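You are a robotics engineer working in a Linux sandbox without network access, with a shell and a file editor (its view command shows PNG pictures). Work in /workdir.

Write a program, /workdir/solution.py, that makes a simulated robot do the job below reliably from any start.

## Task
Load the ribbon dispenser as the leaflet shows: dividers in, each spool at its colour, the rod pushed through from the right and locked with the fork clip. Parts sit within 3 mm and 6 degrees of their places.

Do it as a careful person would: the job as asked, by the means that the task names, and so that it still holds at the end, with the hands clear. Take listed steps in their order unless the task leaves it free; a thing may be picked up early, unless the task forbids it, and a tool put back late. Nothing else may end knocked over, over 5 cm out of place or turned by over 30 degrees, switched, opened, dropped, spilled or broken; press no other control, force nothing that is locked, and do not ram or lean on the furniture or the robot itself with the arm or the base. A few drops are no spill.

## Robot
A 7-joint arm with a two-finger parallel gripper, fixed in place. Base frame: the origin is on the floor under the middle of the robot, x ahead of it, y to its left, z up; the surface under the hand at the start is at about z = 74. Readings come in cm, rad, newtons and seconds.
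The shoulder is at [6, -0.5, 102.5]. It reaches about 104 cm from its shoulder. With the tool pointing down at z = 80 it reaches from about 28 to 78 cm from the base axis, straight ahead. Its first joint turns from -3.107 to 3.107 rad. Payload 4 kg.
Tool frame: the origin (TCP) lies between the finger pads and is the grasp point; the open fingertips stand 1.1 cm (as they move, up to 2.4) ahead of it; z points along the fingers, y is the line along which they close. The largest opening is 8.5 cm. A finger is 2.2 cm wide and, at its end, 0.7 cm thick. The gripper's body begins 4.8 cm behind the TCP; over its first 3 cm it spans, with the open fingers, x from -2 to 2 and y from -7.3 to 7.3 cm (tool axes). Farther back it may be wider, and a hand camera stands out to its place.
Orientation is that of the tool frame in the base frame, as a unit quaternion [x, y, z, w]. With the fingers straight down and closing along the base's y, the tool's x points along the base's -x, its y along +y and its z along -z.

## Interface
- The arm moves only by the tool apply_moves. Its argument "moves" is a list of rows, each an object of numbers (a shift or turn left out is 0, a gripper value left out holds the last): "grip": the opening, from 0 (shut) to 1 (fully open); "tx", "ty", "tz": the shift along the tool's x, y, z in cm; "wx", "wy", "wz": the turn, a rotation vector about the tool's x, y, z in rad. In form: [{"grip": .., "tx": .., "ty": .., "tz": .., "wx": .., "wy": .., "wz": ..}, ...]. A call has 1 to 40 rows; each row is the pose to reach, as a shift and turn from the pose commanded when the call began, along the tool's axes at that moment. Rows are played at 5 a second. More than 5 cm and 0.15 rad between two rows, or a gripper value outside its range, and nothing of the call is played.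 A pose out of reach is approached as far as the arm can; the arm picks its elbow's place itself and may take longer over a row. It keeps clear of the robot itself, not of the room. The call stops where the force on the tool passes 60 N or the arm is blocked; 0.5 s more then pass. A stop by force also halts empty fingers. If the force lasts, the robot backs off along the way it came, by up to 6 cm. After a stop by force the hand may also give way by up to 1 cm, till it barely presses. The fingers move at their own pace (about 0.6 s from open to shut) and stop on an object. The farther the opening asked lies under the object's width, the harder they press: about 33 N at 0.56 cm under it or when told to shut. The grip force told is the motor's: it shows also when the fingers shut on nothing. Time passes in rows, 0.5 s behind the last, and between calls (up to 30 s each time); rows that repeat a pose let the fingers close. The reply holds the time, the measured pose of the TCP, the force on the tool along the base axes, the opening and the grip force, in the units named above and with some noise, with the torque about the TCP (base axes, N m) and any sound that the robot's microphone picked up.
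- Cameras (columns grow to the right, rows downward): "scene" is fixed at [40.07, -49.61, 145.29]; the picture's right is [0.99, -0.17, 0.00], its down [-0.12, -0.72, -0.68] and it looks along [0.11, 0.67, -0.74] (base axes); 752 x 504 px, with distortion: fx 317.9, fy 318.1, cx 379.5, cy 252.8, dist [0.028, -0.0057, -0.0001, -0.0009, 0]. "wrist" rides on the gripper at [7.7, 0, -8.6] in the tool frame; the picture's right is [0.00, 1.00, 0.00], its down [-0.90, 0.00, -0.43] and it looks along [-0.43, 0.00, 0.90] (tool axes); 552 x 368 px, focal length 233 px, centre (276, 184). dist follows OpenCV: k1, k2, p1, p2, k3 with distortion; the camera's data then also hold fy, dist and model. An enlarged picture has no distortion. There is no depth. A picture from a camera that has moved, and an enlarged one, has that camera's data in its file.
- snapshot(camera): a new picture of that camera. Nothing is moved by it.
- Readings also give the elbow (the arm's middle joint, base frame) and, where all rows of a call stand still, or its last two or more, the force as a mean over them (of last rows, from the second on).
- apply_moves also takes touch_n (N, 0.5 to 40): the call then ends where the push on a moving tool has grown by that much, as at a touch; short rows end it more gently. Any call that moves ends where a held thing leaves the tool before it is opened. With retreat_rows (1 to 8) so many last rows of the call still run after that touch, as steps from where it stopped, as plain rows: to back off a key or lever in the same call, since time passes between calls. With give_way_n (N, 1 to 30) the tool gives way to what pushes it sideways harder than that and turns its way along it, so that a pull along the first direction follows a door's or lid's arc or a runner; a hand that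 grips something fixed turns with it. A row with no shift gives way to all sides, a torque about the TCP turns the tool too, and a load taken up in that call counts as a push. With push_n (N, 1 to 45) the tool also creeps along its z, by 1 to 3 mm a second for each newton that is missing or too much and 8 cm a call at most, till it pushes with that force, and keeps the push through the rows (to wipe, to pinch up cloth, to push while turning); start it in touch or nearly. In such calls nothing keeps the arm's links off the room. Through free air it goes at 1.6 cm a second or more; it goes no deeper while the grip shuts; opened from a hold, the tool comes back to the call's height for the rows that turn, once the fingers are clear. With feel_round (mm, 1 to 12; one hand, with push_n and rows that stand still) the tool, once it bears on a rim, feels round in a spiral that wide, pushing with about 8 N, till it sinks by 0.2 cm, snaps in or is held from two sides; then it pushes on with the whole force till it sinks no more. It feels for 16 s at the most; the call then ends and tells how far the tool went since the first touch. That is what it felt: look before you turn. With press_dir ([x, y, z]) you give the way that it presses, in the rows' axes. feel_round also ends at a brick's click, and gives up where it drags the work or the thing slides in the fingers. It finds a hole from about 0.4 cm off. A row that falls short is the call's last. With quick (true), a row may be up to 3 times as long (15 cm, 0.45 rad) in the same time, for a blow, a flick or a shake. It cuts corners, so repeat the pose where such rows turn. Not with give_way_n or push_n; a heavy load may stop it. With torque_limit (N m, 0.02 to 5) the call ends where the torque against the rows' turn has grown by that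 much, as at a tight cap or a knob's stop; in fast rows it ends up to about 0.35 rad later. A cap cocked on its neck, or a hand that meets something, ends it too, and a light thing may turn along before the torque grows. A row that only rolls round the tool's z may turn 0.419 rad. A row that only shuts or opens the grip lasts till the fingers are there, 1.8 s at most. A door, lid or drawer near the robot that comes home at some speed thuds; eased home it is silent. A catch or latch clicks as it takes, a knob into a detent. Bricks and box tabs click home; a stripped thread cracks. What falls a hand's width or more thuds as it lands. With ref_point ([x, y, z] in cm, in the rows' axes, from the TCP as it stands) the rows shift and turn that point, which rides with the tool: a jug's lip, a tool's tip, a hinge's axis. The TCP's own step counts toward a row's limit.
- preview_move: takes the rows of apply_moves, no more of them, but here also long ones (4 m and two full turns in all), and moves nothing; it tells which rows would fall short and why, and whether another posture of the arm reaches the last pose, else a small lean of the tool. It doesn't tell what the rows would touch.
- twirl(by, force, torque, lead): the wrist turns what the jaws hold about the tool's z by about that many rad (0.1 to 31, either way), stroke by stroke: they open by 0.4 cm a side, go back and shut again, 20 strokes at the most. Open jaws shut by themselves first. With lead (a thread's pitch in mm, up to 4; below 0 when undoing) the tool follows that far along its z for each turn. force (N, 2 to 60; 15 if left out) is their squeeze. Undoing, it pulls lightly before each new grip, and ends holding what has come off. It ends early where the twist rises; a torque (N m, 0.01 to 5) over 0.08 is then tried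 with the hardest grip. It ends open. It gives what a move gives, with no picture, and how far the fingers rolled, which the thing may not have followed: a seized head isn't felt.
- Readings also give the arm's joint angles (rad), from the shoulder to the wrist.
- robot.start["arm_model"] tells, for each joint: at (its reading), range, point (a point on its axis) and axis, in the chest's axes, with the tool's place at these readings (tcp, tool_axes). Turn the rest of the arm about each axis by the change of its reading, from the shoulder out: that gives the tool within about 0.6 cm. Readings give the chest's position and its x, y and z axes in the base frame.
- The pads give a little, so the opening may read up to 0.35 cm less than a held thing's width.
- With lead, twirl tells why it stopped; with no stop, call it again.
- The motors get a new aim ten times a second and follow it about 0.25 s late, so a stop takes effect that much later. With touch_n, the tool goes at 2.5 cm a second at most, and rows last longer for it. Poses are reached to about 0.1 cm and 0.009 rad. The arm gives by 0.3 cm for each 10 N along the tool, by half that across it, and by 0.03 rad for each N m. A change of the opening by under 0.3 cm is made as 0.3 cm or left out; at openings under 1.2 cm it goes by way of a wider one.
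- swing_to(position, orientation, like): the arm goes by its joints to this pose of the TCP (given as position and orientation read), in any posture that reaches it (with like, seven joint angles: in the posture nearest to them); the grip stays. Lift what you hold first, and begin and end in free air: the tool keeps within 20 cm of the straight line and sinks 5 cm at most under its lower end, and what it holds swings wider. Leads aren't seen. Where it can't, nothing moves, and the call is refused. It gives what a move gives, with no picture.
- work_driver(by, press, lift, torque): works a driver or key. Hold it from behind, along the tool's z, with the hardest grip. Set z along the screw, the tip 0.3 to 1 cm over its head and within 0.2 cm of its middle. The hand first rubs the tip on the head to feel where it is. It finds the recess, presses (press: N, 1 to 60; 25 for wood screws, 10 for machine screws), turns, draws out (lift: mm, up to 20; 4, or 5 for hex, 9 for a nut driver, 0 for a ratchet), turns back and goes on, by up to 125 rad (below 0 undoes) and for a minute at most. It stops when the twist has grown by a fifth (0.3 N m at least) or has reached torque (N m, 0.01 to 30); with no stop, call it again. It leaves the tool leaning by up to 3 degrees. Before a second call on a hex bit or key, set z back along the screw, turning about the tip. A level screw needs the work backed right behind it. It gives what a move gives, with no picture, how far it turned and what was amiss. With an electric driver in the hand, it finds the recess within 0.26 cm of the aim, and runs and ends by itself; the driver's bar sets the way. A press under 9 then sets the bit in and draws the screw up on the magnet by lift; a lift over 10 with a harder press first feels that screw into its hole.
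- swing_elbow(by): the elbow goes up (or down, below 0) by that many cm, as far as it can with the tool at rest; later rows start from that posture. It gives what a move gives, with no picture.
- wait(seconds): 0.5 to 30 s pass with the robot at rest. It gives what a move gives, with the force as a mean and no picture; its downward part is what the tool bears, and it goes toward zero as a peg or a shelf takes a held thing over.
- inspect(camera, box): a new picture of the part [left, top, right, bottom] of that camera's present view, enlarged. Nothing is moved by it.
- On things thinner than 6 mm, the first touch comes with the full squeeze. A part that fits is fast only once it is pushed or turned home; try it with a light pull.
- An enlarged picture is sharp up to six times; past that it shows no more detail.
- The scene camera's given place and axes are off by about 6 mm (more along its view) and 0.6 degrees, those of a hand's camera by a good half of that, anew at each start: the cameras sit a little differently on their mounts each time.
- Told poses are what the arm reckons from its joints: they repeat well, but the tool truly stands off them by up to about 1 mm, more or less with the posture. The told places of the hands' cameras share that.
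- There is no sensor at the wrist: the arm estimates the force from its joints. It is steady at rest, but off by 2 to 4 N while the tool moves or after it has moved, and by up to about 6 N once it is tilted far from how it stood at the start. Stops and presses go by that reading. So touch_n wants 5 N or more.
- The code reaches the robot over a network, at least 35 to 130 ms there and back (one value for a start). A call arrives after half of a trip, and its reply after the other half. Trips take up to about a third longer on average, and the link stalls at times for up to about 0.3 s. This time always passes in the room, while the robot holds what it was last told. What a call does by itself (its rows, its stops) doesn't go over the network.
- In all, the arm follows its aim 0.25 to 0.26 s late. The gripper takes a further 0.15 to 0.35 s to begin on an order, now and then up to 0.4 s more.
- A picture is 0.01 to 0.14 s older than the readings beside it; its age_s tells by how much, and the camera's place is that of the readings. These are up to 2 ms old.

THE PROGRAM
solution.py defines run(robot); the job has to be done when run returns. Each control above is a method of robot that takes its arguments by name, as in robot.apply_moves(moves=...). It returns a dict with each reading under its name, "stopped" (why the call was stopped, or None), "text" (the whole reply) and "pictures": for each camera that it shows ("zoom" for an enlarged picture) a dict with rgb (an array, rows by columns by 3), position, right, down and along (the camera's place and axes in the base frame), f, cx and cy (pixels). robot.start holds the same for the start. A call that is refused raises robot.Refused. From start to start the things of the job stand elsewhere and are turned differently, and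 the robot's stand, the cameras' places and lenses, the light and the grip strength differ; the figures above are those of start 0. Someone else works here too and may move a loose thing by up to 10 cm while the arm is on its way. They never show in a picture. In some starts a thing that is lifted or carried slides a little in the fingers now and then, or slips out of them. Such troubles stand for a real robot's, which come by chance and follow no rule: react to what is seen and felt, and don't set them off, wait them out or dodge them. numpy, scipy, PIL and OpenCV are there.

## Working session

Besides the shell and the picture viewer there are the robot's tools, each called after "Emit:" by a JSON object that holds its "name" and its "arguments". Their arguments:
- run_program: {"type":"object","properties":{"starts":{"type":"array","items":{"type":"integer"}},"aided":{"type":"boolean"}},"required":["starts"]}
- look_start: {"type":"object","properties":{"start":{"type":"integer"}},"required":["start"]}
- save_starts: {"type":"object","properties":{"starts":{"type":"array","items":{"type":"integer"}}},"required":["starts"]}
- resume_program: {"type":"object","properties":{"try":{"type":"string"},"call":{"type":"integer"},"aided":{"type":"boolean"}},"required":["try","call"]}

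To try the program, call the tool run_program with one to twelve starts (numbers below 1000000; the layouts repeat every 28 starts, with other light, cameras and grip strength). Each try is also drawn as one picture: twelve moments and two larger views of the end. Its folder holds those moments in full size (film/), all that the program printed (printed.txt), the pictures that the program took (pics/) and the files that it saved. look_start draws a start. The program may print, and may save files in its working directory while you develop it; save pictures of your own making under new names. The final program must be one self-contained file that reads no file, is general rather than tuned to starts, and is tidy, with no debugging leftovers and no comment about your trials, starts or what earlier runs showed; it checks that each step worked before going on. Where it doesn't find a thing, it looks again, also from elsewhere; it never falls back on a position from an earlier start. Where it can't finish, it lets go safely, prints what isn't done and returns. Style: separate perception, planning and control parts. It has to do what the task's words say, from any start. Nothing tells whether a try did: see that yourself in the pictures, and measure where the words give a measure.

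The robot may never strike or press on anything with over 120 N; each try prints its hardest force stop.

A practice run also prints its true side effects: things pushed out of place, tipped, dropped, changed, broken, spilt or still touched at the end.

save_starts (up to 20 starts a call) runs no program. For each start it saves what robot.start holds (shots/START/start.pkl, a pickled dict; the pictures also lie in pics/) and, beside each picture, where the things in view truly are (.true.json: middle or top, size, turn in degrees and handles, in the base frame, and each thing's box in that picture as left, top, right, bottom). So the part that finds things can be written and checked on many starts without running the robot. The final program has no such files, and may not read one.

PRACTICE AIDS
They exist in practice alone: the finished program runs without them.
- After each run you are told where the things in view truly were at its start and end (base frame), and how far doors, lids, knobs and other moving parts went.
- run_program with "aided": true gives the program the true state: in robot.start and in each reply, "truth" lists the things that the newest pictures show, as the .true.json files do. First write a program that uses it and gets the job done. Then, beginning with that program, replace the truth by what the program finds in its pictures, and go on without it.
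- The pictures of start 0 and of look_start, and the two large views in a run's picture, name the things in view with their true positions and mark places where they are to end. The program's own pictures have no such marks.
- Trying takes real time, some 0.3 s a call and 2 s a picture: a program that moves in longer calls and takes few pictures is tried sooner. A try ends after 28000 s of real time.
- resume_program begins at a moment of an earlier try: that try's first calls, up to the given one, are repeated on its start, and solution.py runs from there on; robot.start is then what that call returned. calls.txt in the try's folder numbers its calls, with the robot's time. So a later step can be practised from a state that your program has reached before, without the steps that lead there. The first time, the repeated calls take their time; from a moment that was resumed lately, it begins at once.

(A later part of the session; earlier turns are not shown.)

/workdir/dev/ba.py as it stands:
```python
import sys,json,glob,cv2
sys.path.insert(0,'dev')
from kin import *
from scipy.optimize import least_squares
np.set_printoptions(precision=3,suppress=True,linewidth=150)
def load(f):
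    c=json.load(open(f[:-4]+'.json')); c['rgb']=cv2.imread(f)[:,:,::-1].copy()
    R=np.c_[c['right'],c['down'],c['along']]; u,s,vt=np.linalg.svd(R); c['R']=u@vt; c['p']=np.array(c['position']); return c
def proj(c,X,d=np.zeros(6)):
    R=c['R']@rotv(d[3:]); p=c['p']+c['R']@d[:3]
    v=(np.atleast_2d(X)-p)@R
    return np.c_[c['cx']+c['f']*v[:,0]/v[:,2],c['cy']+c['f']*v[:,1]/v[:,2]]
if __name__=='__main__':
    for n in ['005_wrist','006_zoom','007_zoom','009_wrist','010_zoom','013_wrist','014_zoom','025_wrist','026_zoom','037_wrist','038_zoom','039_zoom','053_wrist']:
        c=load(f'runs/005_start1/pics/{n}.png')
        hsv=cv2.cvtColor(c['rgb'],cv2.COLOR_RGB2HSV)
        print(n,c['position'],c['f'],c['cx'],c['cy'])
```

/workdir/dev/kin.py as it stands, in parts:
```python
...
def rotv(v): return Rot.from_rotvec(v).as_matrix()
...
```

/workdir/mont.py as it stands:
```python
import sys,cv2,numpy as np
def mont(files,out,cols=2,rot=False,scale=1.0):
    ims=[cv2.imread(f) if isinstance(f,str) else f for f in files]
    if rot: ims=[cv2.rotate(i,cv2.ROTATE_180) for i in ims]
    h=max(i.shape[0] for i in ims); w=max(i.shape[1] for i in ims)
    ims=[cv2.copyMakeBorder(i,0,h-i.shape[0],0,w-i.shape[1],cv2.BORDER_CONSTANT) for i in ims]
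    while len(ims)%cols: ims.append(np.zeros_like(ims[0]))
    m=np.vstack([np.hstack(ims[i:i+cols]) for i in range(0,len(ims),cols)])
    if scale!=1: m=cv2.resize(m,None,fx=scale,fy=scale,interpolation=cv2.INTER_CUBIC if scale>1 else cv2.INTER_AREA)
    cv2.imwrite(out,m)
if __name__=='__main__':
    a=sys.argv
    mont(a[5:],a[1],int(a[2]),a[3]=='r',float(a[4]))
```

View /workdir/pics/a.png

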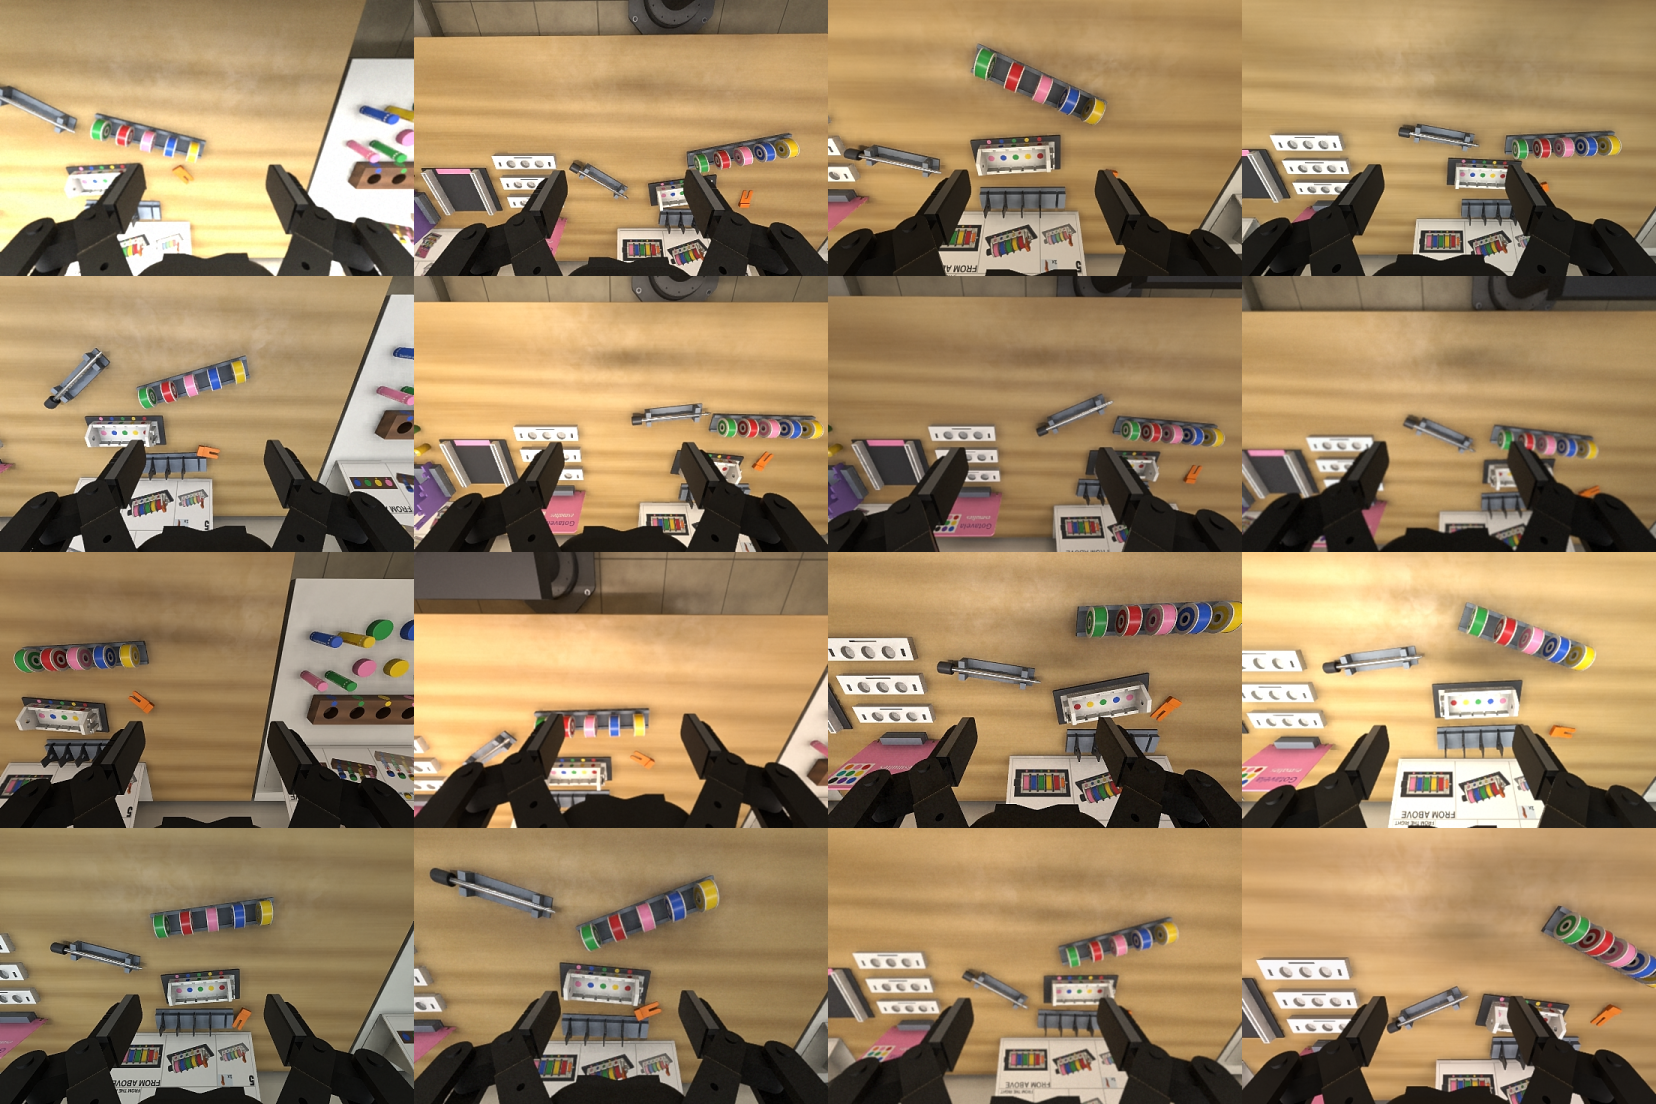

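```bash
cd /workdir
cat > dev/ba2.py <<'EOF'
from ba import *
def blob(c,uv,rad):
    im=c['rgb'].astype(float); H,W=im.shape[:2]
    u,v=int(uv[0]),int(uv[1])
    if not(5<u<W-5 and 5<v<H-5): return None
    col=im[v-1:v+2,u-1:u+2].reshape(-1,3).mean(0)
    ch=im/im.sum(2,keepdims=True).clip(1); d=np.linalg.norm(ch-col/col.sum(),axis=2)
    m=(d<0.035).astype(np.uint8); n,l,st,ce=cv2.connectedComponentsWithStats(m)
    k=l[v,u]
    if k==0: return None
    x,y,w,h,a=st[k]
    if x==0 or y==0 or x+w==W or y+h==H or max(w,h)>rad*2.6: return None
    cs=max(cv2.findContours((l==k).astype(np.uint8),cv2.RETR_EXTERNAL,cv2.CHAIN_APPROX_NONE)[0],key=len)
    if len(cs)<6: return None
    e=cv2.fitEllipse(cs)
    if abs(a/(np.pi/4*(e[1][0]+1)*(e[1][1]+1))-1)>0.06: return None
    return ce[k]+0.5, e[1]
P0=np.r_[61.6,-5.9,np.radians(-4),np.zeros(6),75.3,3.0,0.0,-3.2,76.1,-4.0,74.8]
def dots(P):
    L=[]
    for i in range(5):
        y=P[11]+(2-i)*P[10]
        L+=[[0,y,P[9]],[P[12],y,P[13]],[P[14],y,P[15]]]
    return np.array(L)@rotv([0,0,P[2]]).T+[P[0],P[1],0]
V={n:load(f'runs/005_start1/pics/{n}.png') for n in ['005_wrist','006_zoom','007_zoom','009_wrist','010_zoom','013_wrist','014_zoom','026_zoom','038_zoom','039_zoom','040_zoom','053_wrist']}
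P=P0.copy(); P[11]=-0.2
for it in range(3):
    obs=[]
    for n,c in V.items():
        X=dots(P); uv=proj(c,X,P[3:9])
        for i in range(15):
            r=0.8*c['f']/np.linalg.norm(X[i]-c['p'])
            b=blob(c,uv[i],r)
            if b is not None and np.linalg.norm(b[0]-uv[i])<r and min(b[1])>r*0.5: obs.append((n,i,b[0],np.array(b[1])*0.8/r))
    def res(P):
        X=dots(P)
        return np.r_[np.concatenate([(proj(V[n],X[i],P[3:9])[0]-uv)*np.linalg.norm(X[i]-V[n]['p'])/V[n]['f'] for n,i,uv,_ in obs])/0.03,P[3:6]/0.3,P[6:9]/0.006,(P[0]-61.6)/0.05,(P[1]+5.9)/0.05]
    s=least_squares(res,P,loss='soft_l1'); P=s.x
    print(len(obs),P[:3],'cam',P[3:6],np.degrees(P[6:9]),P[9:],np.degrees(P[2]))
r=s.fun[:2*len(obs)].reshape(-1,2)*0.03
for n in V: print(n,[(o[1],tuple(np.round(x,2).tolist()),round(max(o[3]),2)) for o,x in zip(obs,r) if o[0]==n][:6])
np.save('dev/P1.npy',P)
EOF
python3 dev/ba2.py | sed 's/np.float64//g'
```

```text
57 [61.627 -5.902 -0.072] cam [ 0.122 -0.115  0.009] [-0.174  0.137  0.007] [75.36   2.854 -0.376 -3.415 75.94  -4.105 74.768] -4.1249561448977285
57 [61.643 -5.902 -0.072] cam [ 0.111 -0.116  0.039] [-0.119  0.168  0.013] [75.319  2.85  -0.381 -3.412 75.911 -4.086 74.729] -4.1033538240479155
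57 [61.643 -5.902 -0.072] cam [ 0.11  -0.119  0.038] [-0.125  0.17   0.012] [75.319  2.85  -0.381 -3.414 75.911 -4.087 74.729] -4.100788583154777
005_wrist [(3, (-0.0, -0.0), (1.16)), (6, (0.0, -0.01), (1.17)), (9, (0.01, -0.0), (1.18)), (12, (-0.01, -0.0), (1.36))]
006_zoom [(0, (-0.01, -0.0), (1.4)), (3, (-0.0, -0.01), (1.3)), (6, (-0.0, -0.01), (1.31)), (9, (0.0, -0.01), (1.34)), (11, (-0.01, -0.04), (0.83)), (12, (-0.01, -0.0), (1.46))]
007_zoom [(0, (-0.07, -0.01), (1.53)), (3, (-0.0, -0.01), (1.42)), (6, (0.0, -0.01), (1.41)), (9, (0.0, -0.01), (1.44))]
009_wrist [(0, (-0.02, 0.01), (1.2)), (3, (-0.0, 0.03), (1.18)), (6, (-0.0, 0.02), (1.24)), (9, (-0.0, 0.04), (1.34)), (12, (-0.02, 0.03), (1.61))]
010_zoom [(0, (0.01, 0.01), (1.43)), (2, (0.01, 0.0), (0.92)), (3, (0.01, 0.02), (1.45)), (5, (0.01, 0.01), (0.92))]
013_wrist [(0, (0.03, -0.01), (1.46)), (3, (0.0, 0.0), (1.33)), (6, (0.0, 0.0), (1.27)), (9, (-0.01, 0.01), (1.23)), (12, (-0.0, -0.01), (1.31))]
014_zoom [(9, (-0.01, -0.0), (1.45)), (11, (-0.02, -0.02), (0.94)), (12, (-0.0, -0.0), (1.45)), (14, (-0.02, -0.01), (0.98))]
026_zoom [(2, (-0.04, -0.02), (0.87)), (6, (0.01, 0.01), (1.4)), (9, (-0.0, 0.01), (1.41)), (12, (-0.0, 0.01), (1.49))]
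038_zoom [(1, (-0.0, -0.01), (1.04)), (4, (0.0, -0.02), (0.94)), (7, (0.01, 0.01), (0.93)), (10, (-0.0, 0.01), (0.96)), (13, (-0.0, 0.0), (1.11)), (14, (-0.04, -0.01), (1.09))]
039_zoom [(1, (0.0, -0.01), (1.13)), (2, (0.02, -0.0), (0.9)), (4, (0.01, -0.01), (1.06)), (5, (0.02, -0.0), (0.85))]
040_zoom [(7, (0.01, 0.0), (1.06)), (8, (0.0, 0.01), (0.85)), (10, (0.0, 0.01), (1.08)), (11, (-0.01, 0.01), (0.88)), (13, (0.01, 0.01), (1.19)), (14, (-0.03, 0.01), (1.06))]
053_wrist [(0, (0.06, -0.03), (1.43)), (3, (0.01, -0.0), (1.32)), (6, (0.02, 0.0), (1.32)), (9, (0.03, 0.01), (1.38)), (12, (0.01, 0.01), (1.57))]
```

```bash
cd /workdir; cat > dev/meas.py <<'EOF'
from ba import *
P=np.load('dev/P1.npy'); d=P[3:9]
Q=rotv([0,0,P[2]]); O=np.array([P[0],P[1],74.0])+Q@[0,P[11],0]
def ray(n,u,v,rot=False):
    c=load(f'runs/005_start1/pics/{n:03d}_zoom.png')
    if rot: u,v=552-u,368-v
    R=c['R']@rotv(d[3:]); p=c['p']+c['R']@d[:3]
    return p,R@[(u-c['cx'])/c['f'],(v-c['cy'])/c['f'],1]
def hit(n,pts,ax,val,name='',Q=Q,O=O,rot=False):
    out=[]
    for u,v in pts:
        p,r=ray(n,u,v,rot); p=Q.T@(p-O); r=Q.T@r
        out.append(np.round(p+r*(val-p[ax])/r[ax],2).tolist())
    print(name,out)
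if __name__=='__main__':
    print(O)
    hit(10,[(300,102),(340,102),(300,255),(340,255)],2,5.9,'Lwall top')
    hit(10,[(295,26),(332,26),(295,330),(332,330)],2,2.7,'Lwall shoulder')
    hit(10,[(251,79),(270,139),(251,217),(270,277),(272,111),(272,244),(293,244)],2,3.5,'guide')
    hit(10,[(240,38),(240,319)],2,1.3,'floor plate')
    hit(10,[(183,100),(200,360)],2,0.7,'base')
    hit(14,[(224,103),(268,103),(224,255),(268,255)],2,5.9,'Rwall top')
    hit(14,[(358,100),(300,362)],2,0.7,'base')
    hit(20,[(211,311),(335,311),(133,195),(412,195),(272,233),(248,233),(296,233),(272,209),(272,257),(272,134)],1,7.75,'Lwall')
    hit(20,[(180,227),(232,227),(311,227),(364,227),(183,119),(235,119)],1,8.75,'guide')
    hit(20,[(127,92),(127,111),(417,111)],1,9.1,'floor')
    hit(20,[(63,57),(480,57),(65,36)],1,10.6,'base')
    hit(32,[(209,296),(327,296),(131,179),(405,179),(268,220),(244,220),(292,220),(268,196),(268,244),(268,122),(268,102)],1,-7.75,'Rwall')
    hit(7,[(135,23),(153,23),(272,23),(302,23),(419,23),(445,23),(135,332),(153,332),(277,332),(302,332),(420,332),(442,332),(200,42),(200,315),(200,3),(200,352)],2,2.5,'slots top')
    hit(7,[(132,54),(154,54),(280,54),(300,54),(200,303)],2,1.3,'slots bot')
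    hit(39,[(100,67),(100,47),(100,122),(285,67),(285,122),(315,122),(362,47)],0,-3.4,'front')
    hit(39,[(100,184),(100,226),(40,200),(125,200),(140,200)],0,2.6,'blocks')
EOF
python3 dev/meas.py
```

```text
[61.616 -6.283 74.   ]
Lwall top [[1.41, 7.73, 5.9], [1.41, 6.99, 5.9], [-1.41, 7.72, 5.9], [-1.41, 6.98, 5.9]]
Lwall shoulder [[3.41, 7.74, 2.7], [3.41, 6.92, 2.7], [-3.38, 7.72, 2.7], [-3.38, 6.89, 2.7]]
guide [[2.13, 8.7, 3.5], [0.85, 8.29, 3.5], [-0.82, 8.69, 3.5], [-2.1, 8.28, 3.5], [1.44, 8.25, 3.5], [-1.4, 8.24, 3.5], [-1.39, 7.79, 3.5]]
floor plate [[3.38, 9.03, 1.3], [-3.38, 9.01, 1.3]]
base [[1.95, 10.46, 0.7], [-4.5, 10.02, 0.7]]
Rwall top [[1.41, -6.95, 5.9], [1.41, -7.76, 5.9], [-1.38, -6.96, 5.9], [-1.38, -7.77, 5.9]]
base [[1.98, -9.94, 0.7], [-4.51, -8.53, 0.7]]
Lwall [[-1.42, 7.75, 5.7], [1.4, 7.75, 5.7], [-3.34, 7.75, 2.93], [3.3, 7.75, 2.93], [-0.03, 7.75, 3.87], [-0.59, 7.75, 3.87], [0.53, 7.75, 3.87], [-0.03, 7.75, 3.28], [-0.03, 7.75, 4.44], [-0.03, 7.75, 1.37]]
guide [[-2.07, 8.75, 3.99], [-0.92, 8.75, 3.99], [0.84, 8.75, 4.0], [2.02, 8.75, 4.0], [-2.1, 8.75, 1.4], [-0.89, 8.75, 1.4]]
floor [[-3.37, 9.1, 0.87], [-3.34, 9.1, 1.35], [3.28, 9.1, 1.35]]
base [[-4.48, 10.6, 0.75], [4.41, 10.6, 0.74], [-4.48, 10.6, 0.25]]
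Rwall [[1.27, -7.75, 5.65], [-1.49, -7.75, 5.66], [3.24, -7.75, 2.78], [-3.45, -7.75, 2.79], [-0.11, -7.75, 3.82], [0.47, -7.75, 3.82], [-0.68, -7.75, 3.82], [-0.11, -7.75, 3.22], [-0.11, -7.75, 4.41], [-0.1, -7.75, 1.29], [-0.1, -7.75, 0.75]]
slots top [[3.03, 4.43, 2.5], [3.03, 4.07, 2.5], [3.04, 1.73, 2.5], [3.04, 1.14, 2.5], [3.05, -1.16, 2.5], [3.05, -1.67, 2.5], [-3.05, 4.41, 2.5], [-3.05, 4.06, 2.5], [-3.04, 1.62, 2.5], [-3.04, 1.13, 2.5], [-3.03, -1.2, 2.5], [-3.03, -1.63, 2.5], [2.66, 3.15, 2.5], [-2.71, 3.14, 2.5], [3.43, 3.15, 2.5], [-3.44, 3.13, 2.5]]
slots bot [[2.58, 4.76, 1.3], [2.58, 4.3, 1.3], [2.59, 1.66, 1.3], [2.59, 1.24, 1.3], [-2.63, 3.33, 1.3]]
front [[-3.4, 2.75, 1.27], [-3.4, 2.78, 0.72], [-3.4, 2.68, 2.73], [-3.4, 7.09, 1.3], [-3.4, 6.9, 2.76], [-3.4, 7.59, 2.76], [-3.4, 8.99, 0.76]]
blocks [[2.6, 3.31, 1.57], [2.6, 3.25, 2.89], [2.6, 1.55, 2.07], [2.6, 4.01, 2.08], [2.6, 4.44, 2.08]]
```

```bash
cd /workdir; mkdir -p src; cat > src/a_geometry.py <<'EOF'
# --------------------------------------------------------------------------
# Geometry: poses are 4 x 4 matrices, lengths are in cm
# --------------------------------------------------------------------------

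EX, EY, EZ = np.eye(3)


def unit(v):
    v = np.asarray(v, float)
    return v / np.maximum(np.linalg.norm(v, axis=-1, keepdims=True), 1e-12)


def pose(R=None, t=(0, 0, 0)):
    T = np.eye(4)
    if R is not None:
        T[:3, :3] = R
    T[:3, 3] = t
    return T


def shift(x=0.0, y=0.0, z=0.0):
    return pose(None, (x, y, z))


def turn(axis, degrees):
    return pose(Rotation.from_rotvec(np.radians(degrees) * unit(axis)).as_matrix())


def nudge(v):
    """The pose of a shift (first three numbers) and a rotation vector."""
    return pose(Rotation.from_rotvec(v[3:]).as_matrix(), v[:3])


def difference(T):
    """The inverse of nudge."""
    return np.r_[T[:3, 3], Rotation.from_matrix(T[:3, :3]).as_rotvec()]


def inv(T):
    return pose(T[:3, :3].T, -T[:3, :3].T @ T[:3, 3])


def place(T, points):
    return np.asarray(points, float) @ T[:3, :3].T + T[:3, 3]


def moved(T, by):
    """The pose shifted along the base axes."""
    return pose(T[:3, :3], T[:3, 3] + by)


def angle_between(a, b):
    return float(np.degrees(np.arccos(np.clip(unit(a) @ unit(b), -1, 1))))


def heading(v):
    return float(np.degrees(np.arctan2(v[1], v[0])))


class Solid:
    """A convex solid spanned by two rings of corners, painted in one tone."""

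    def __init__(self, lower, upper, tone, rounded=False):
        lower, upper = np.asarray(lower, float), np.asarray(upper, float)
        self.tone = tone
        self.corners = np.vstack([lower, upper])
        self.middle = self.corners.mean(0)
        self.radius = np.linalg.norm(self.corners - self.middle, axis=1).max()
        n = len(lower)
        nxt, prv = np.roll(np.arange(n), -1), np.roll(np.arange(n), 1)
        cap = unit(np.cross(lower[1] - lower[0], lower[2] - lower[1]))
        sides = unit(np.cross(lower[nxt] - lower, upper - lower))
        normals = np.vstack([sides, cap, cap])
        anchors = np.vstack([lower, lower[0], upper[0]])
        normals *= np.sign(np.sum(normals * (anchors - self.middle), 1))[:, None]
        self.normals, self.offsets = normals, np.sum(normals * anchors, 1)
        self.edges = []
        for i in range(n):
            self.edges += [(lower[i], lower[nxt[i]], normals[i], normals[n], True),
                           (upper[i], upper[nxt[i]], normals[i], normals[n + 1], True),
                           (lower[i], upper[i], normals[i], normals[prv[i]], not rounded)]
        self.faces = [np.array([lower[i], lower[nxt[i]], upper[nxt[i]], upper[i]])
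                      for i in range(n)] + [lower, upper]

    def depth(self, points):
        """How far the points lie outside (below 0: inside)."""
        return (points @ self.normals.T - self.offsets).max(1)

    def blocks(self, points, eye):
        """Which of the points does the solid hide from the eye?"""
        hidden = np.zeros(len(points), bool)
        ray = eye - points
        near = np.linalg.norm(np.cross(unit(ray), self.middle - points), axis=1) < self.radius
        if near.any():
            gap = self.offsets - points[near] @ self.normals.T
            rate = ray[near] @ self.normals.T
            t = gap / np.where(np.abs(rate) < 1e-9, 1e-9, rate)
            enter = np.where(rate < -1e-9, t, 0.0).max(1)
            leave = np.where(rate >= -1e-9, t, 1.0).min(1)
            hidden[near] = enter < leave
        return hidden


def _lift(outline, axis, at):
    return np.insert(np.asarray(outline, float), axis, at, axis=1)


def prism(outline, axis, lo, hi, tone):
    return Solid(_lift(outline, axis, lo), _lift(outline, axis, hi), tone)


def box(x0, x1, y0, y1, z0, z1, tone):
    return prism([(x0, y0), (x1, y0), (x1, y1), (x0, y1)], 2, z0, z1, tone)


def circle(radius, centre=(0, 0), n=32):
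    a = 2 * np.pi * (np.arange(n) + 0.5) / n
    return np.asarray(centre) + radius * np.c_[np.cos(a), np.sin(a)]


def cone(axis, lo, hi, r_lo, r_hi, tone, n=32):
    return Solid(_lift(circle(r_lo, n=n), axis, lo), _lift(circle(r_hi, n=n), axis, hi),
                 tone, rounded=True)


def ring(axis, at, facing, centre, radius):
    """A circle drawn on a face: the edge of a dot or of a hole."""
    points = _lift(circle(radius, centre, 16), axis, at)
    normal = np.eye(3)[axis] * facing
    return [(a, b, normal, normal, True) for a, b in zip(points, np.roll(points, -1, 0))]


def mirrored(outline):
    """An outline completed by its mirror image in the first coordinate."""
    return list(outline) + [(-a, b) for a, b in reversed(outline)]


class Shape:
    """Solids and drawn lines, with points spread along their edges and faces."""

    def __init__(self, solids, lines=(), step=0.25):
        self.solids = solids
        self.corners = np.vstack([s.corners for s in solids])
        self._sample_edges(lines, step)
        self._sample_faces(max(2 * step, 0.4))

    def _sample_edges(self, lines, step):
        rows = []
        groups = [(s.edges, s.tone) for s in self.solids] + [(lines, "line")]
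        for edges, tone in groups:
            for a, b, n1, n2, sharp in edges:
                length = np.linalg.norm(b - a)
                count = int(round(length / step)) or int(length > 0.3 * step)
                rows += [(a + (b - a) * (k + 0.5) / count, (b - a) / length, n1, n2, sharp, tone)
                         for k in range(count)]
        point, along, n1, n2, sharp, tone = (np.array(c) for c in zip(*rows))
        plus, minus = unit(n1 + n2), unit(n1 - n2)
        outer, left, right = (self.depth(point + 0.02 * d) < 0 for d in (plus, minus, -minus))
        drawn = tone == "line"
        convex = ~outer & ~left & ~right
        concave = sharp & outer & (left != right)
        keep = convex | concave | drawn
        n1 = np.where((concave & left)[:, None], -n1, n1) if False else n1
        away = np.where(concave[:, None], np.where(left[:, None], -minus, minus), plus)
        self.point, self.along, self.n1, self.n2 = point[keep], along[keep], n1[keep], n2[keep]
        self.sharp, self.tone, self.away = sharp[keep], tone[keep], away[keep]
        self.convex = (convex & ~drawn)[keep]

    def _sample_faces(self, step):
        rng = np.random.default_rng(0)
        points, normals, tones = [], [], []
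        for solid in self.solids:
            for face, normal in zip(solid.faces, solid.normals):
                for b, c in zip(face[1:-1], face[2:]):
                    area = np.linalg.norm(np.cross(b - face[0], c - face[0])) / 2
                    weights = rng.dirichlet([1, 1, 1], int(area / step ** 2 + rng.random()))
                    points += list(weights @ np.array([face[0], b, c]))
                    normals += [normal] * len(weights)
                    tones += [solid.tone] * len(weights)
        points, normals = np.array(points), np.array(normals)
        keep = self.depth(points + 0.02 * normals) > 0
        self.skin, self.skin_normal, self.skin_tone = points[keep], normals[keep], np.array(tones)[keep]

    def depth(self, points):
        return np.min([s.depth(points) for s in self.solids], axis=0)

    def blocks(self, points, eye):
        return np.any([s.blocks(points, eye) for s in self.solids], axis=0)
EOF
sed -i '/if False else n1/d' src/a_geometry.py
cat > src/0_head.py <<'EOF'
import cv2
import numpy as np
from scipy import ndimage
from scipy.spatial.transform import Rotation


EOF
cat > dev/dims.py <<'EOF'
# parametric fit of the dimensions
import sys; sys.path.insert(0,'dev')
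exec(open('src/0_head.py').read()+open('src/a_geometry.py').read())
from ba import load,least_squares
import meas
np.set_printoptions(precision=3,suppress=True,linewidth=150)
def camT(c,d): return pose(c['R'],c['p'])@nudge(d)
def pr(c,T,X):
    v=place(inv(T),X); return np.c_[c['cx']+c['f']*v[:,0]/v[:,2],c['cy']+c['f']*v[:,1]/v[:,2]]-0.5
def alledges(m):
    return [e for s in m[0] for e in s.edges]+list(m[1])
def fit(model,P,poses,views,fixed=(),rng=(6,4,3,2,2),name='x',free_pose=[0,1,5],sig=0.1):
    keys=[k for k in P if k not in fixed]
    cs=[load(f'runs/005_start1/pics/{n:03d}_zoom.png') if isinstance(n,int) else load(n) for n in views]
    x=np.r_[[P[k] for k in keys],np.zeros(6*len(poses)),np.zeros(6*len(cs))]; x0=x.copy()
    nk=len(keys); npz=6*len(poses)
    sg=np.r_[[sig]*nk,np.tile([[0.1,0.1,0.1,.05,.05,.05][i] if i in free_pose else 1e-4 for i in range(6)],len(poses)),np.tile([.015,.015,.015,.0005,.0005,.0005],len(cs))]
    def unpack(x):
        Q=dict(P); Q.update(zip(keys,x[:nk]))
        return Q,[T@nudge(x[nk+6*i:nk+6*i+6]) for i,T in enumerate(poses)],[camT(c,meas.d+x[nk+npz+6*i:nk+npz+6*i+6]) for i,c in enumerate(cs)]
    for r in rng:
        Q,Ts,Cs=unpack(x); m=model(Q); S=Shape(*m,step=0.15); E=alledges(m)
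        A=np.array([e[0] for e in E]); B=np.array([e[1] for e in E])
        L=np.linalg.norm(B-A,axis=1).clip(1e-6); U=(B-A)/L[:,None]
        eid=[];fr=[]
        for p,al in zip(S.point,S.along):
            t=np.clip(((p-A)*U).sum(1)/L,0,1); dd=np.linalg.norm(A+(B-A)*t[:,None]-p,axis=1)+np.linalg.norm(U-al,axis=1); k=dd.argmin(); eid.append(k); fr.append(t[k])
        eid=np.array(eid); fr=np.array(fr); obs=[]; ims=[]
        for ci,(c,C) in enumerate(zip(cs,Cs)):
            im=cv2.GaussianBlur(c['rgb'].astype(np.float32),(0,0),0.8); vis=cv2.resize(c['rgb'][:,:,::-1],None,fx=1.5,fy=1.5)
            for ti,T in enumerate(Ts):
                eye=place(inv(T),C[:3,3]); v=eye-S.point
                f1=(v*S.n1).sum(1)>0; f2=(v*S.n2).sum(1)>0
                ok=np.where(S.sharp,f1|f2|~S.convex,f1!=f2)
                X=place(T,S.point+0.03*S.away)
                for T2 in Ts: ok[ok]&=~S.blocks(place(inv(T2),X[ok]),place(inv(T2),C[:3,3]))
                uv=pr(c,C,place(T,S.point)); t=unit(pr(c,C,place(T,S.point+0.01*S.along))-uv); n=np.c_[-t[:,1],t[:,0]]
                ok&=(uv>8).all(1)&(uv<[544,360]).all(1)
                idx=np.where(ok)[0]
                if not len(idx): continue
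                s=np.arange(-r-1,r+1.01,0.25)
                pf=sum(cv2.remap(im,(uv[idx,None]+s[:,None]*n[idx,None]+k*t[idx,None]).astype(np.float32),None,cv2.INTER_LINEAR) for k in(-1,0,1))/3
                g=np.linalg.norm(pf[:,4:]-pf[:,:-4],axis=2)/(pf[:,2:-2].mean(2)+30); s=s[2:-2]
                pk=(g>=np.roll(g,1,1))&(g>np.roll(g,-1,1)); pk[:,[0,-1]]=False
                sc=np.minimum(g,0.15)*pk*np.exp(-(s/r)**2); b=sc.argmax(1); good=sc.max(1)>0.025
                for i,bb,gg in zip(idx,b,good):
                    cv2.circle(vis,tuple(np.round((uv[i]+.5)*1.5-.5).astype(int).tolist()),1,(0,255,0) if gg else (0,0,255),-1)
                i=idx[good]; obs.append((ci,ti,i,uv[i]+s[b[good],None]*n[i],n[i]))
            ims.append(vis)
        def res(x):
            Q,Ts,Cs=unpack(x); E=alledges(model(Q)); A=np.array([e[0] for e in E]); B=np.array([e[1] for e in E])
            X=A[eid]+(B-A)[eid]*fr[:,None]
            return np.r_[np.concatenate([((pr(cs[ci],Cs[ci],place(Ts[ti],X[i]))-uv)*n).sum(1) for ci,ti,i,uv,n in obs])/0.7,(x-x0)/sg]
        for _ in range(3):
            r0=res(x); J=np.array([(res(x+1e-5*e)-r0)/1e-5 for e in np.eye(len(x))]).T
            w=1/(1+r0**2); w[-len(x):]=3
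            x=x-np.linalg.solve(J.T@(J*w[:,None]),J.T@(w*r0))
    Q,Ts,Cs=unpack(x)
    print(name,{k:round(float(v),3) for k,v in Q.items()},'med',np.median(np.abs(r0))*0.7)
    for T in Ts: print(np.round(T[:3,3],3),Rotation.from_matrix(T[:3,:3]).as_euler('xyz',degrees=True).round(2))
    from mont import mont
    mont(ims[:6],f'pics/{name}.png',2)
    return Q,Ts
sys.path.insert(0,'.')
def disp(p):
    g=lambda k:p[k]
    wall=mirrored([(g('w'),g('fl')),(g('w'),g('sh')),(g('tw'),g('top'))])
    S=[box(-g('bw'),g('bw'),g('b0'),g('b1'),0.15,g('bz'),'dark'),box(-g('w'),g('w'),-g('yo'),g('f1'),g('bz'),g('fl'),'white'),
       prism(wall,1,g('yi'),g('yo'),'white'),prism(wall,1,-g('yo'),-g('yi'),'white')]
    L=[]
    for s in(-1,1):
        S+=[box(s*g('wi'),s*g('w'),-g('yi'),g('yi'),g('fl'),g('sw'),'white'),box(s*g('g0'),s*g('g1'),g('gy0'),g('gy1'),g('fl'),g('gz'),'white'),box(s*g('sp'),s*g('g1'),g('yo'),g('gy0'),g('fl'),g('gz'),'white')]
        for i in range(5):
            y=(i-2)*g('pitch'); h=g('pitch')/2-g('slot')/2
            S.append(prism([(y+a,b) for a,b in mirrored([(h,g('fl')),(h,g('bt')-g('cz')),(h-g('cy'),g('bt'))])],0,s*g('bi'),s*g('wi'),'white'))
        for t in(-1,1): L+=ring(1,s*(g('yo') if t>0 else g('yi')),s*t,(0,g('hz')),g('hr'))
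    for i in range(5):
        y=(i-2)*g('pitch')
        L+=ring(2,g('fl')+.02,1,(0,y),g('dr'))+ring(0,-g('w')-.02,-1,(y,g('dz')),g('dr2'))+ring(2,g('bz')+.02,1,(-g('dx'),y),g('dr3'))
    return S,L
def divider(p):
    g=lambda k:p[k]; t=g('t')/2
    return [prism(mirrored([(2.7,0),(g('w'),0.25),(g('w'),g('h1')),(g('tw'),g('h2'))]),1,-t,t,'dark'),box(-g('tw'),g('tw'),-t,t,g('h2'),g('top'),'dark')],ring(1,t,1,(0,g('hz')),g('hr'))+ring(1,-t,-1,(0,g('hz')),g('hr'))
def spool(p):
    g=lambda k:p[k]; L=[]
    for s in(-1,1):
        for k in('r1','r2','r3'): L+=ring(1,s*g('h'),s,(0,0),g(k))
    return [cone(1,-g('h'),-g('hi'),g('R'),g('R'),'white'),cone(1,g('hi'),g('h'),g('R'),g('R'),'white'),cone(1,-g('hi'),g('hi'),g('r'),g('r'),'col')],L
def rod(p):
    g=lambda k:p[k]
    return [cone(1,g('k0'),0,g('R'),g('R'),'dark'),cone(1,0,g('g0'),g('r'),g('r'),'steel',16),cone(1,g('g0'),g('g1'),g('rg'),g('rg'),'steel',16),cone(1,g('g1'),g('c0'),g('r'),g('r'),'steel',16),cone(1,g('c0'),g('tip'),g('r'),g('rt'),'steel',16)],[]
def clip(p):
    g=lambda k:p[k]; t=g('t')/2
    S=[box(-g('hw'),g('hw'),-g('ht'),g('ht'),0,g('hh'),'o'),box(-g('w'),g('w'),-t,t,-g('sl'),0,'o')]
    for s in(-1,1): S.append(prism([(s*a,b) for a,b in [(g('s'),-g('sl')),(g('w'),-g('sl')),(g('w'),-g('L')+g('c1')),(g('w')-g('c2'),-g('L')),(g('s')+g('c4'),-g('L')),(g('s'),-g('L')+g('c3'))]],1,-t,t,'o'))
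    return S,[]
if __name__=='__main__':
    a=sys.argv[1]
    if a=='d':
        P=dict(w=3.4,fl=1.3,sh=2.8,tw=1.4,top=5.7,bw=4.5,b0=-9.9,b1=10.45,bz=.7,yo=7.78,yi=6.98,f1=9.02,wi=3.0,sw=2.75,g0=.85,g1=2.05,gy0=8.3,gy1=8.7,gz=4.0,sp=1.42,pitch=2.85,slot=.45,bt=2.8,cz=.3,cy=.07,bi=2.57,hz=3.85,hr=.575,dr=.75,dz=1.91,dr2=.55,dx=4.08,dr3=.47)
        fit(disp,P,[pose(meas.Q,meas.O)],[7,10,20,26,32,39,6,14,38,40],name='disp',rng=(4,3,2,2),fixed=('cz',))
    if a=='v':
        P=dict(t=.4,w=2.95,h1=1.6,tw=1.2,h2=3.5,top=5.4,hz=2.55,hr=.58)
        fit(divider,P,[shift(73.63,y,74.6) for y in(2.5,-2,-6.5,-11)],[48,54,39,26,38],name='div',rng=(12,8,5,3,2,2),sig=.3,fixed=('top',),free_pose=[0,1,2,5])
    if a=='s':
        P=dict(h=1.1,hi=.92,R=2.45,r=2.36,r1=1.87,r2=1.08,r3=.62)
        fit(spool,P,[shift(45.3,6.7,77.05)@turn(EZ,11)@shift(0,5.4*k,0) for k in range(-2,3)],[76,77,83],name='spool',free_pose=[0,1,2,5])
    if a=='r':
        P=dict(k0=-2.4,R=1.2,r=.45,g0=15.5,g1=16.3,rg=.28,c0=16.5,tip=17.8,rt=.1)
        fit(rod,P,[shift(44.5,-21.1,76.5)@turn(EZ,-10)@shift(0,-7.7,0)],[68,69,70],name='rod',rng=(12,8,5,3,2,2),sig=.3)
    if a=='c':
        P=dict(t=.45,hw=1.5,ht=.6,hh=1.6,w=1.5,sl=1.9,s=.36,L=4.8,c1=.3,c2=.2,c3=.4,c4=.3)
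        fit(clip,P,[shift(67.7,13.4,74.5)@turn(EZ,90)@turn(EX,-85)@shift(0,0,1.6)@turn(EZ,0) if 0 else shift(67.7,13.4,74.5)@turn(EZ,-90)@turn(EX,85)@shift(0,0,1.6)],[60],name='clip',rng=(14,8,5,3,2,2),sig=.3,fixed=('t','ht'))
EOF
for k in d v s r c; do python3 dev/dims.py $k; done
```

```text
disp {'w': 3.4, 'fl': 1.335, 'sh': 2.804, 'tw': 1.403, 'top': 5.708, 'bw': 4.508, 'b0': -9.818, 'b1': 10.413, 'bz': 0.76, 'yo': 7.711, 'yi': 6.915, 'f1': 8.988, 'wi': 2.994, 'sw': 2.809, 'g0': 0.894, 'g1': 2.081, 'gy0': 8.212, 'gy1': 8.638, 'gz': 4.003, 'sp': 1.55, 'pitch': 2.844, 'slot': 0.473, 'bt': 2.808, 'cz': 0.3, 'cy': 0.091, 'bi': 2.605, 'hz': 3.872, 'hr': 0.597, 'dr': 0.746, 'dz': 1.976, 'dr2': 0.576, 'dx': 4.013, 'dr3': 0.478} med 0.3896201492683134
[61.588 -6.277 74.   ] [-0.   -0.   -3.98]
div {'t': 0.337, 'w': 2.928, 'h1': 1.437, 'tw': 1.183, 'h2': 3.361, 'top': 5.4, 'hz': 2.437, 'hr': 0.647} med 0.49776879384269673
[73.544  2.412 74.505] [0.   0.   0.15]
[73.555 -2.083 74.502] [ 0.    0.   -0.18]
[73.549 -6.553 74.529] [-0.   0.  -0.2]
[ 73.561 -11.043  74.54 ] [-0.    0.    0.11]
spool {'h': 1.116, 'hi': 0.939, 'R': 2.477, 'r': 2.369, 'r1': 1.892, 'r2': 1.105, 'r3': 0.635} med 0.25556991870078594
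[47.391 -3.887 76.976] [ 0.   -0.   11.18]
[46.351  1.41  77.068] [ 0.    0.   11.14]
[45.316  6.673 77.012] [-0.   -0.   11.11]
[44.277 11.961 76.968] [-0.    0.   11.12]
[43.243 17.22  77.005] [-0.    0.   11.28]
rod {'k0': -2.317, 'R': 1.168, 'r': 0.495, 'g0': 15.168, 'g1': 16.159, 'rg': 0.28, 'c0': 16.484, 'tip': 17.775, 'rt': 0.03} med 0.25151325954941023
[ 43.14  -28.631  76.5  ] [ 0.    0.   -9.97]
clip {'t': 0.45, 'hw': 1.522, 'ht': 0.6, 'hh': 1.609, 'w': 1.504, 'sl': 1.823, 's': 0.279, 'L': 4.769, 'c1': 0.243, 'c2': 0.521, 'c3': 0.187, 'c4': 0.205} med 0.5736800262640327
[66.106 13.346 74.639] [ 85.    -2.34 -89.79]
```

```bash
cd /workdir; python3 -c "
import cv2,numpy as np
from mont import mont
t=lambda f,i:cv2.imread(f)[(i//2)*552:(i//2+1)*552,(i%2)*828:(i%2+1)*828]
mont([t('pics/disp.png',1),t('pics/disp.png',3),t('pics/div.png',0),t('pics/div.png',1),t('pics/rod.png',1),t('pics/clip.png',0)],'pics/a.png',2)"
```

```text
(no output)
```

View /workdir/pics/a.png

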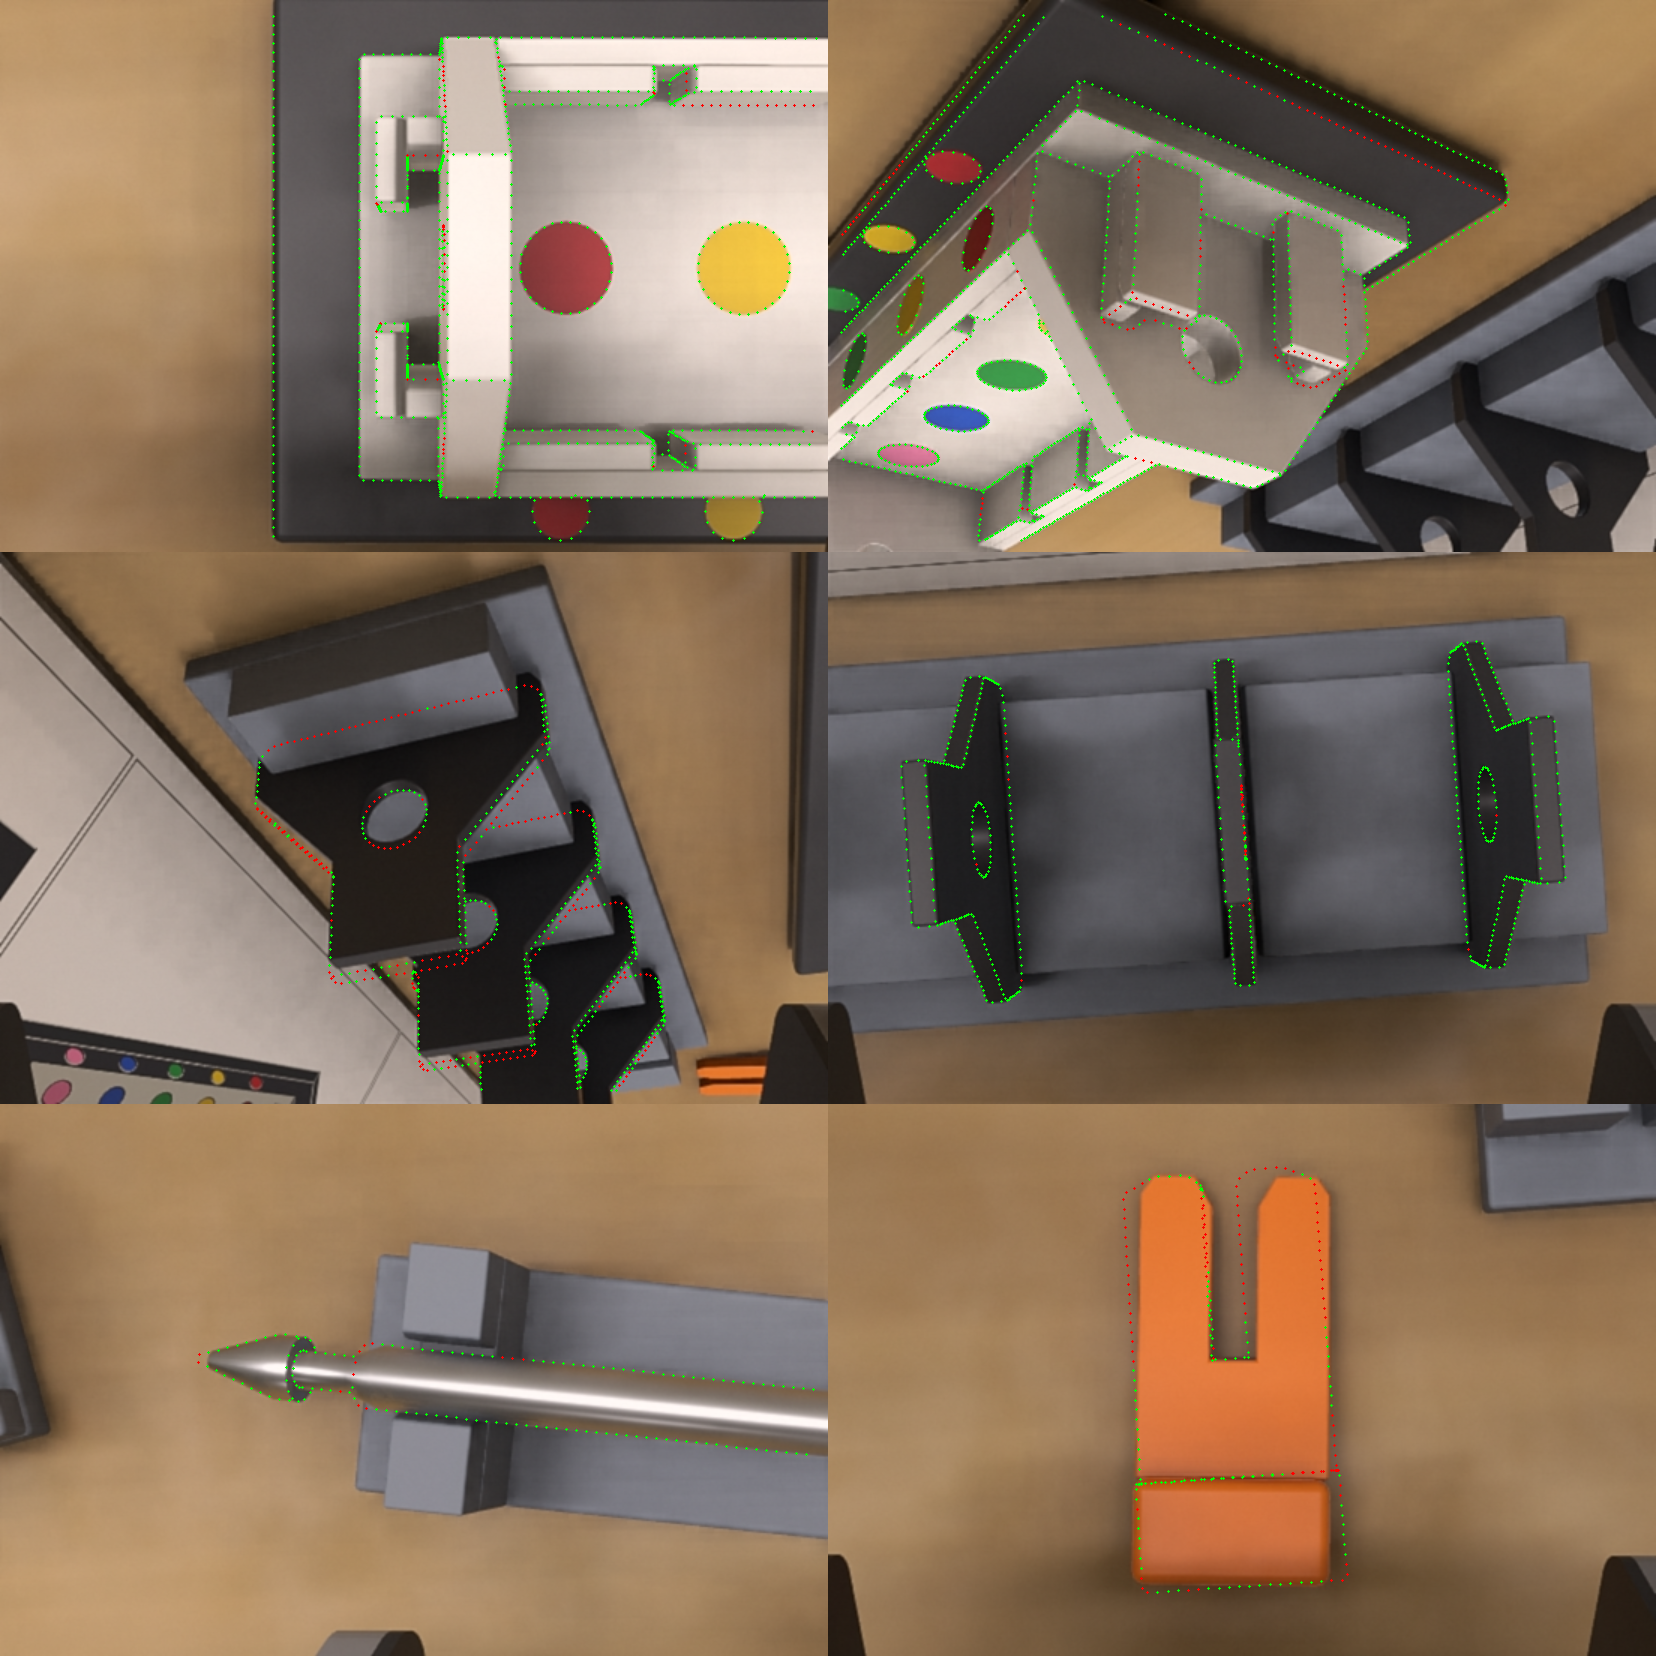

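```bash
cd /workdir; cat > dev/dims2.py <<'EOF'
from dims import *
def rack(p):
    g=lambda k:p[k]
    S=[box(-g('w'),g('w'),g('y0'),g('y1'),0,g('z'),'g')]
    e=[g('e0')]+[-9+4.5*i+s*g('slot')/2 for i in range(5) for s in(-1,1)]+[g('e1')]
    for i in range(6): S.append(box(-g('bw'),g('bw'),e[2*i],e[2*i+1],g('z'),g('h'),'g'))
    for i in range(4):
        y=-9+4.5*i; t=g('t')/2
        S+=[prism(mirrored([(g('dw')-.25,g('z')),(g('dw'),g('z')+.25),(g('dw'),g('z')+g('h1')),(g('tw'),g('z')+g('h2'))]),1,y-t,y+t,'dark'),box(-g('tw'),g('tw'),y-t,y+t,g('z')+g('h2'),g('z')+g('top'),'dark')]
    L=[]
    for i in range(4):
        for s in(-1,1): L+=ring(1,-9+4.5*i+s*g('t')/2,s,(0,g('z')+g('hz')),g('hr'))
    return S,L
P=dict(w=3.5,y0=-11.1,y1=11.1,z=.6,e0=-11.1,e1=11.1,slot=.6,bw=2.6,h=1.8,t=.34,dw=2.93,h1=1.45,h2=3.35,tw=1.2,top=5.1,hz=2.5,hr=.62)
fit(rack,P,[shift(73.56,-2.05,74)],[48,54,39,26,38,'runs/005_start1/pics/053_wrist.png'],name='div',rng=(8,5,3,2,2),sig=.3)
P=dict(t=.4,hw=1.5,ht=.6,hh=1.6,w=1.5,sl=1.85,s=.36,L=4.8,c1=.3,c2=.2,c3=.4,c4=.3)
fit(clip,P,[shift(67.7,13.4,74.47)@turn(EZ,-94.5)@turn(EX,85)@shift(0,0,1.6)],[60],name='clip',rng=(10,8,5,3,2,2),sig=.3,fixed=('t','ht'),free_pose=[0,2,4])
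def rrest(p):
    g=lambda k:p[k]
    S=[box(-g('w'),g('w'),-g('L'),g('L'),0,g('z'),'g')]
    for s in(-1,1):
        S.append(box(-g('i'),g('i'),s*g('y0'),s*g('y1'),g('z'),2.0,'g'))
        for t in(-1,1): S.append(box(t*g('i'),t*g('o'),s*g('y0'),s*g('y1'),g('z'),g('h'),'g'))
    return S,[]
P=dict(w=2,L=7.5,z=.6,i=.55,o=1.95,y0=5.6,y1=7.0,h=2.8)
fit(rrest,P,[shift(44.7,-20.1,74)@turn(EZ,-10)],[68,69,70],name='rr',rng=(10,8,5,3,2,2),sig=.3)
def srest(p):
    g=lambda k:p[k]
    S=[box(-g('w'),g('w'),-g('L'),g('L'),0,g('z'),'g')]
    for t in(-1,1): S.append(box(t*g('i'),t*g('w'),-g('L'),g('L'),g('z'),g('h'),'g'))
    return S,[]
P=dict(w=2.5,L=13.5,z=.6,i=1.75,h=1.2)
fit(srest,P,[shift(45.3,6.7,74)@turn(EZ,11.1)],[76,77,83],name='sr',rng=(6,5,3,2,2),sig=.3)
import meas
Q=turn(EZ,-9.97)[:3,:3]; O=np.array([43.14,-28.631,76.5])
meas.hit(69,[(965-552,548-368+0),(0,0)],2,0,Q=Q,O=O)
meas.hit(69,[(1517-1104,565-368),(1474-1104,560-368),(1462-1104,558-368),(1420-1104,555-368),(1400-1104,553-368)],2,0,'tip',Q=Q,O=O,rot=True)
from mont import mont
t=lambda f,i:cv2.imread(f)[(i//2)*552:(i//2+1)*552,(i%2)*828:(i%2+1)*828]
mont([t('pics/div.png',0),t('pics/clip.png',0),t('pics/rr.png',2),t('pics/sr.png',2)],'pics/a.png',2,scale=0.75)
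EOF
python3 dev/dims2.py
```

```text
div {'w': 3.577, 'y0': -11.1, 'y1': 11.129, 'z': 0.429, 'e0': -11.186, 'e1': 11.192, 'slot': 0.602, 'bw': 2.484, 'h': 1.572, 't': 0.358, 'dw': 2.914, 'h1': 1.445, 'h2': 3.343, 'tw': 1.18, 'top': 5.332, 'hz': 2.514, 'hr': 0.672} med 0.3736766910116679
[73.569 -2.106 74.   ] [ 0.    0.   -0.04]
clip {'t': 0.4, 'hw': 1.47, 'ht': 0.6, 'hh': 1.599, 'w': 1.475, 'sl': 1.835, 's': 0.366, 'L': 4.687, 'c1': 0.274, 'c2': 0.204, 'c3': 0.482, 'c4': 0.283} med 0.2454571661383292
[66.118 13.451 74.608] [ 85.    -0.   -94.54]
rr {'w': 1.952, 'L': 7.554, 'z': 0.719, 'i': 0.559, 'o': 2.033, 'y0': 5.66, 'y1': 7.139, 'h': 2.055} med 0.2762412473300669
[ 44.654 -20.295  74.   ] [  0.     0.   -10.11]
sr {'w': 2.612, 'L': 13.398, 'z': 0.361, 'i': 1.836, 'h': 0.887} med 0.4802716786712081
[45.336  6.499 74.   ] [-0.   -0.   11.15]
 [[0.41, 11.41, 0.0], [3.48, 21.06, 0.0]]
tip [[-0.02, 17.57, 0.0], [-0.03, 16.59, 0.0], [-0.05, 16.32, 0.0], [-0.02, 15.37, 0.0], [-0.02, 14.92, 0.0]]
```

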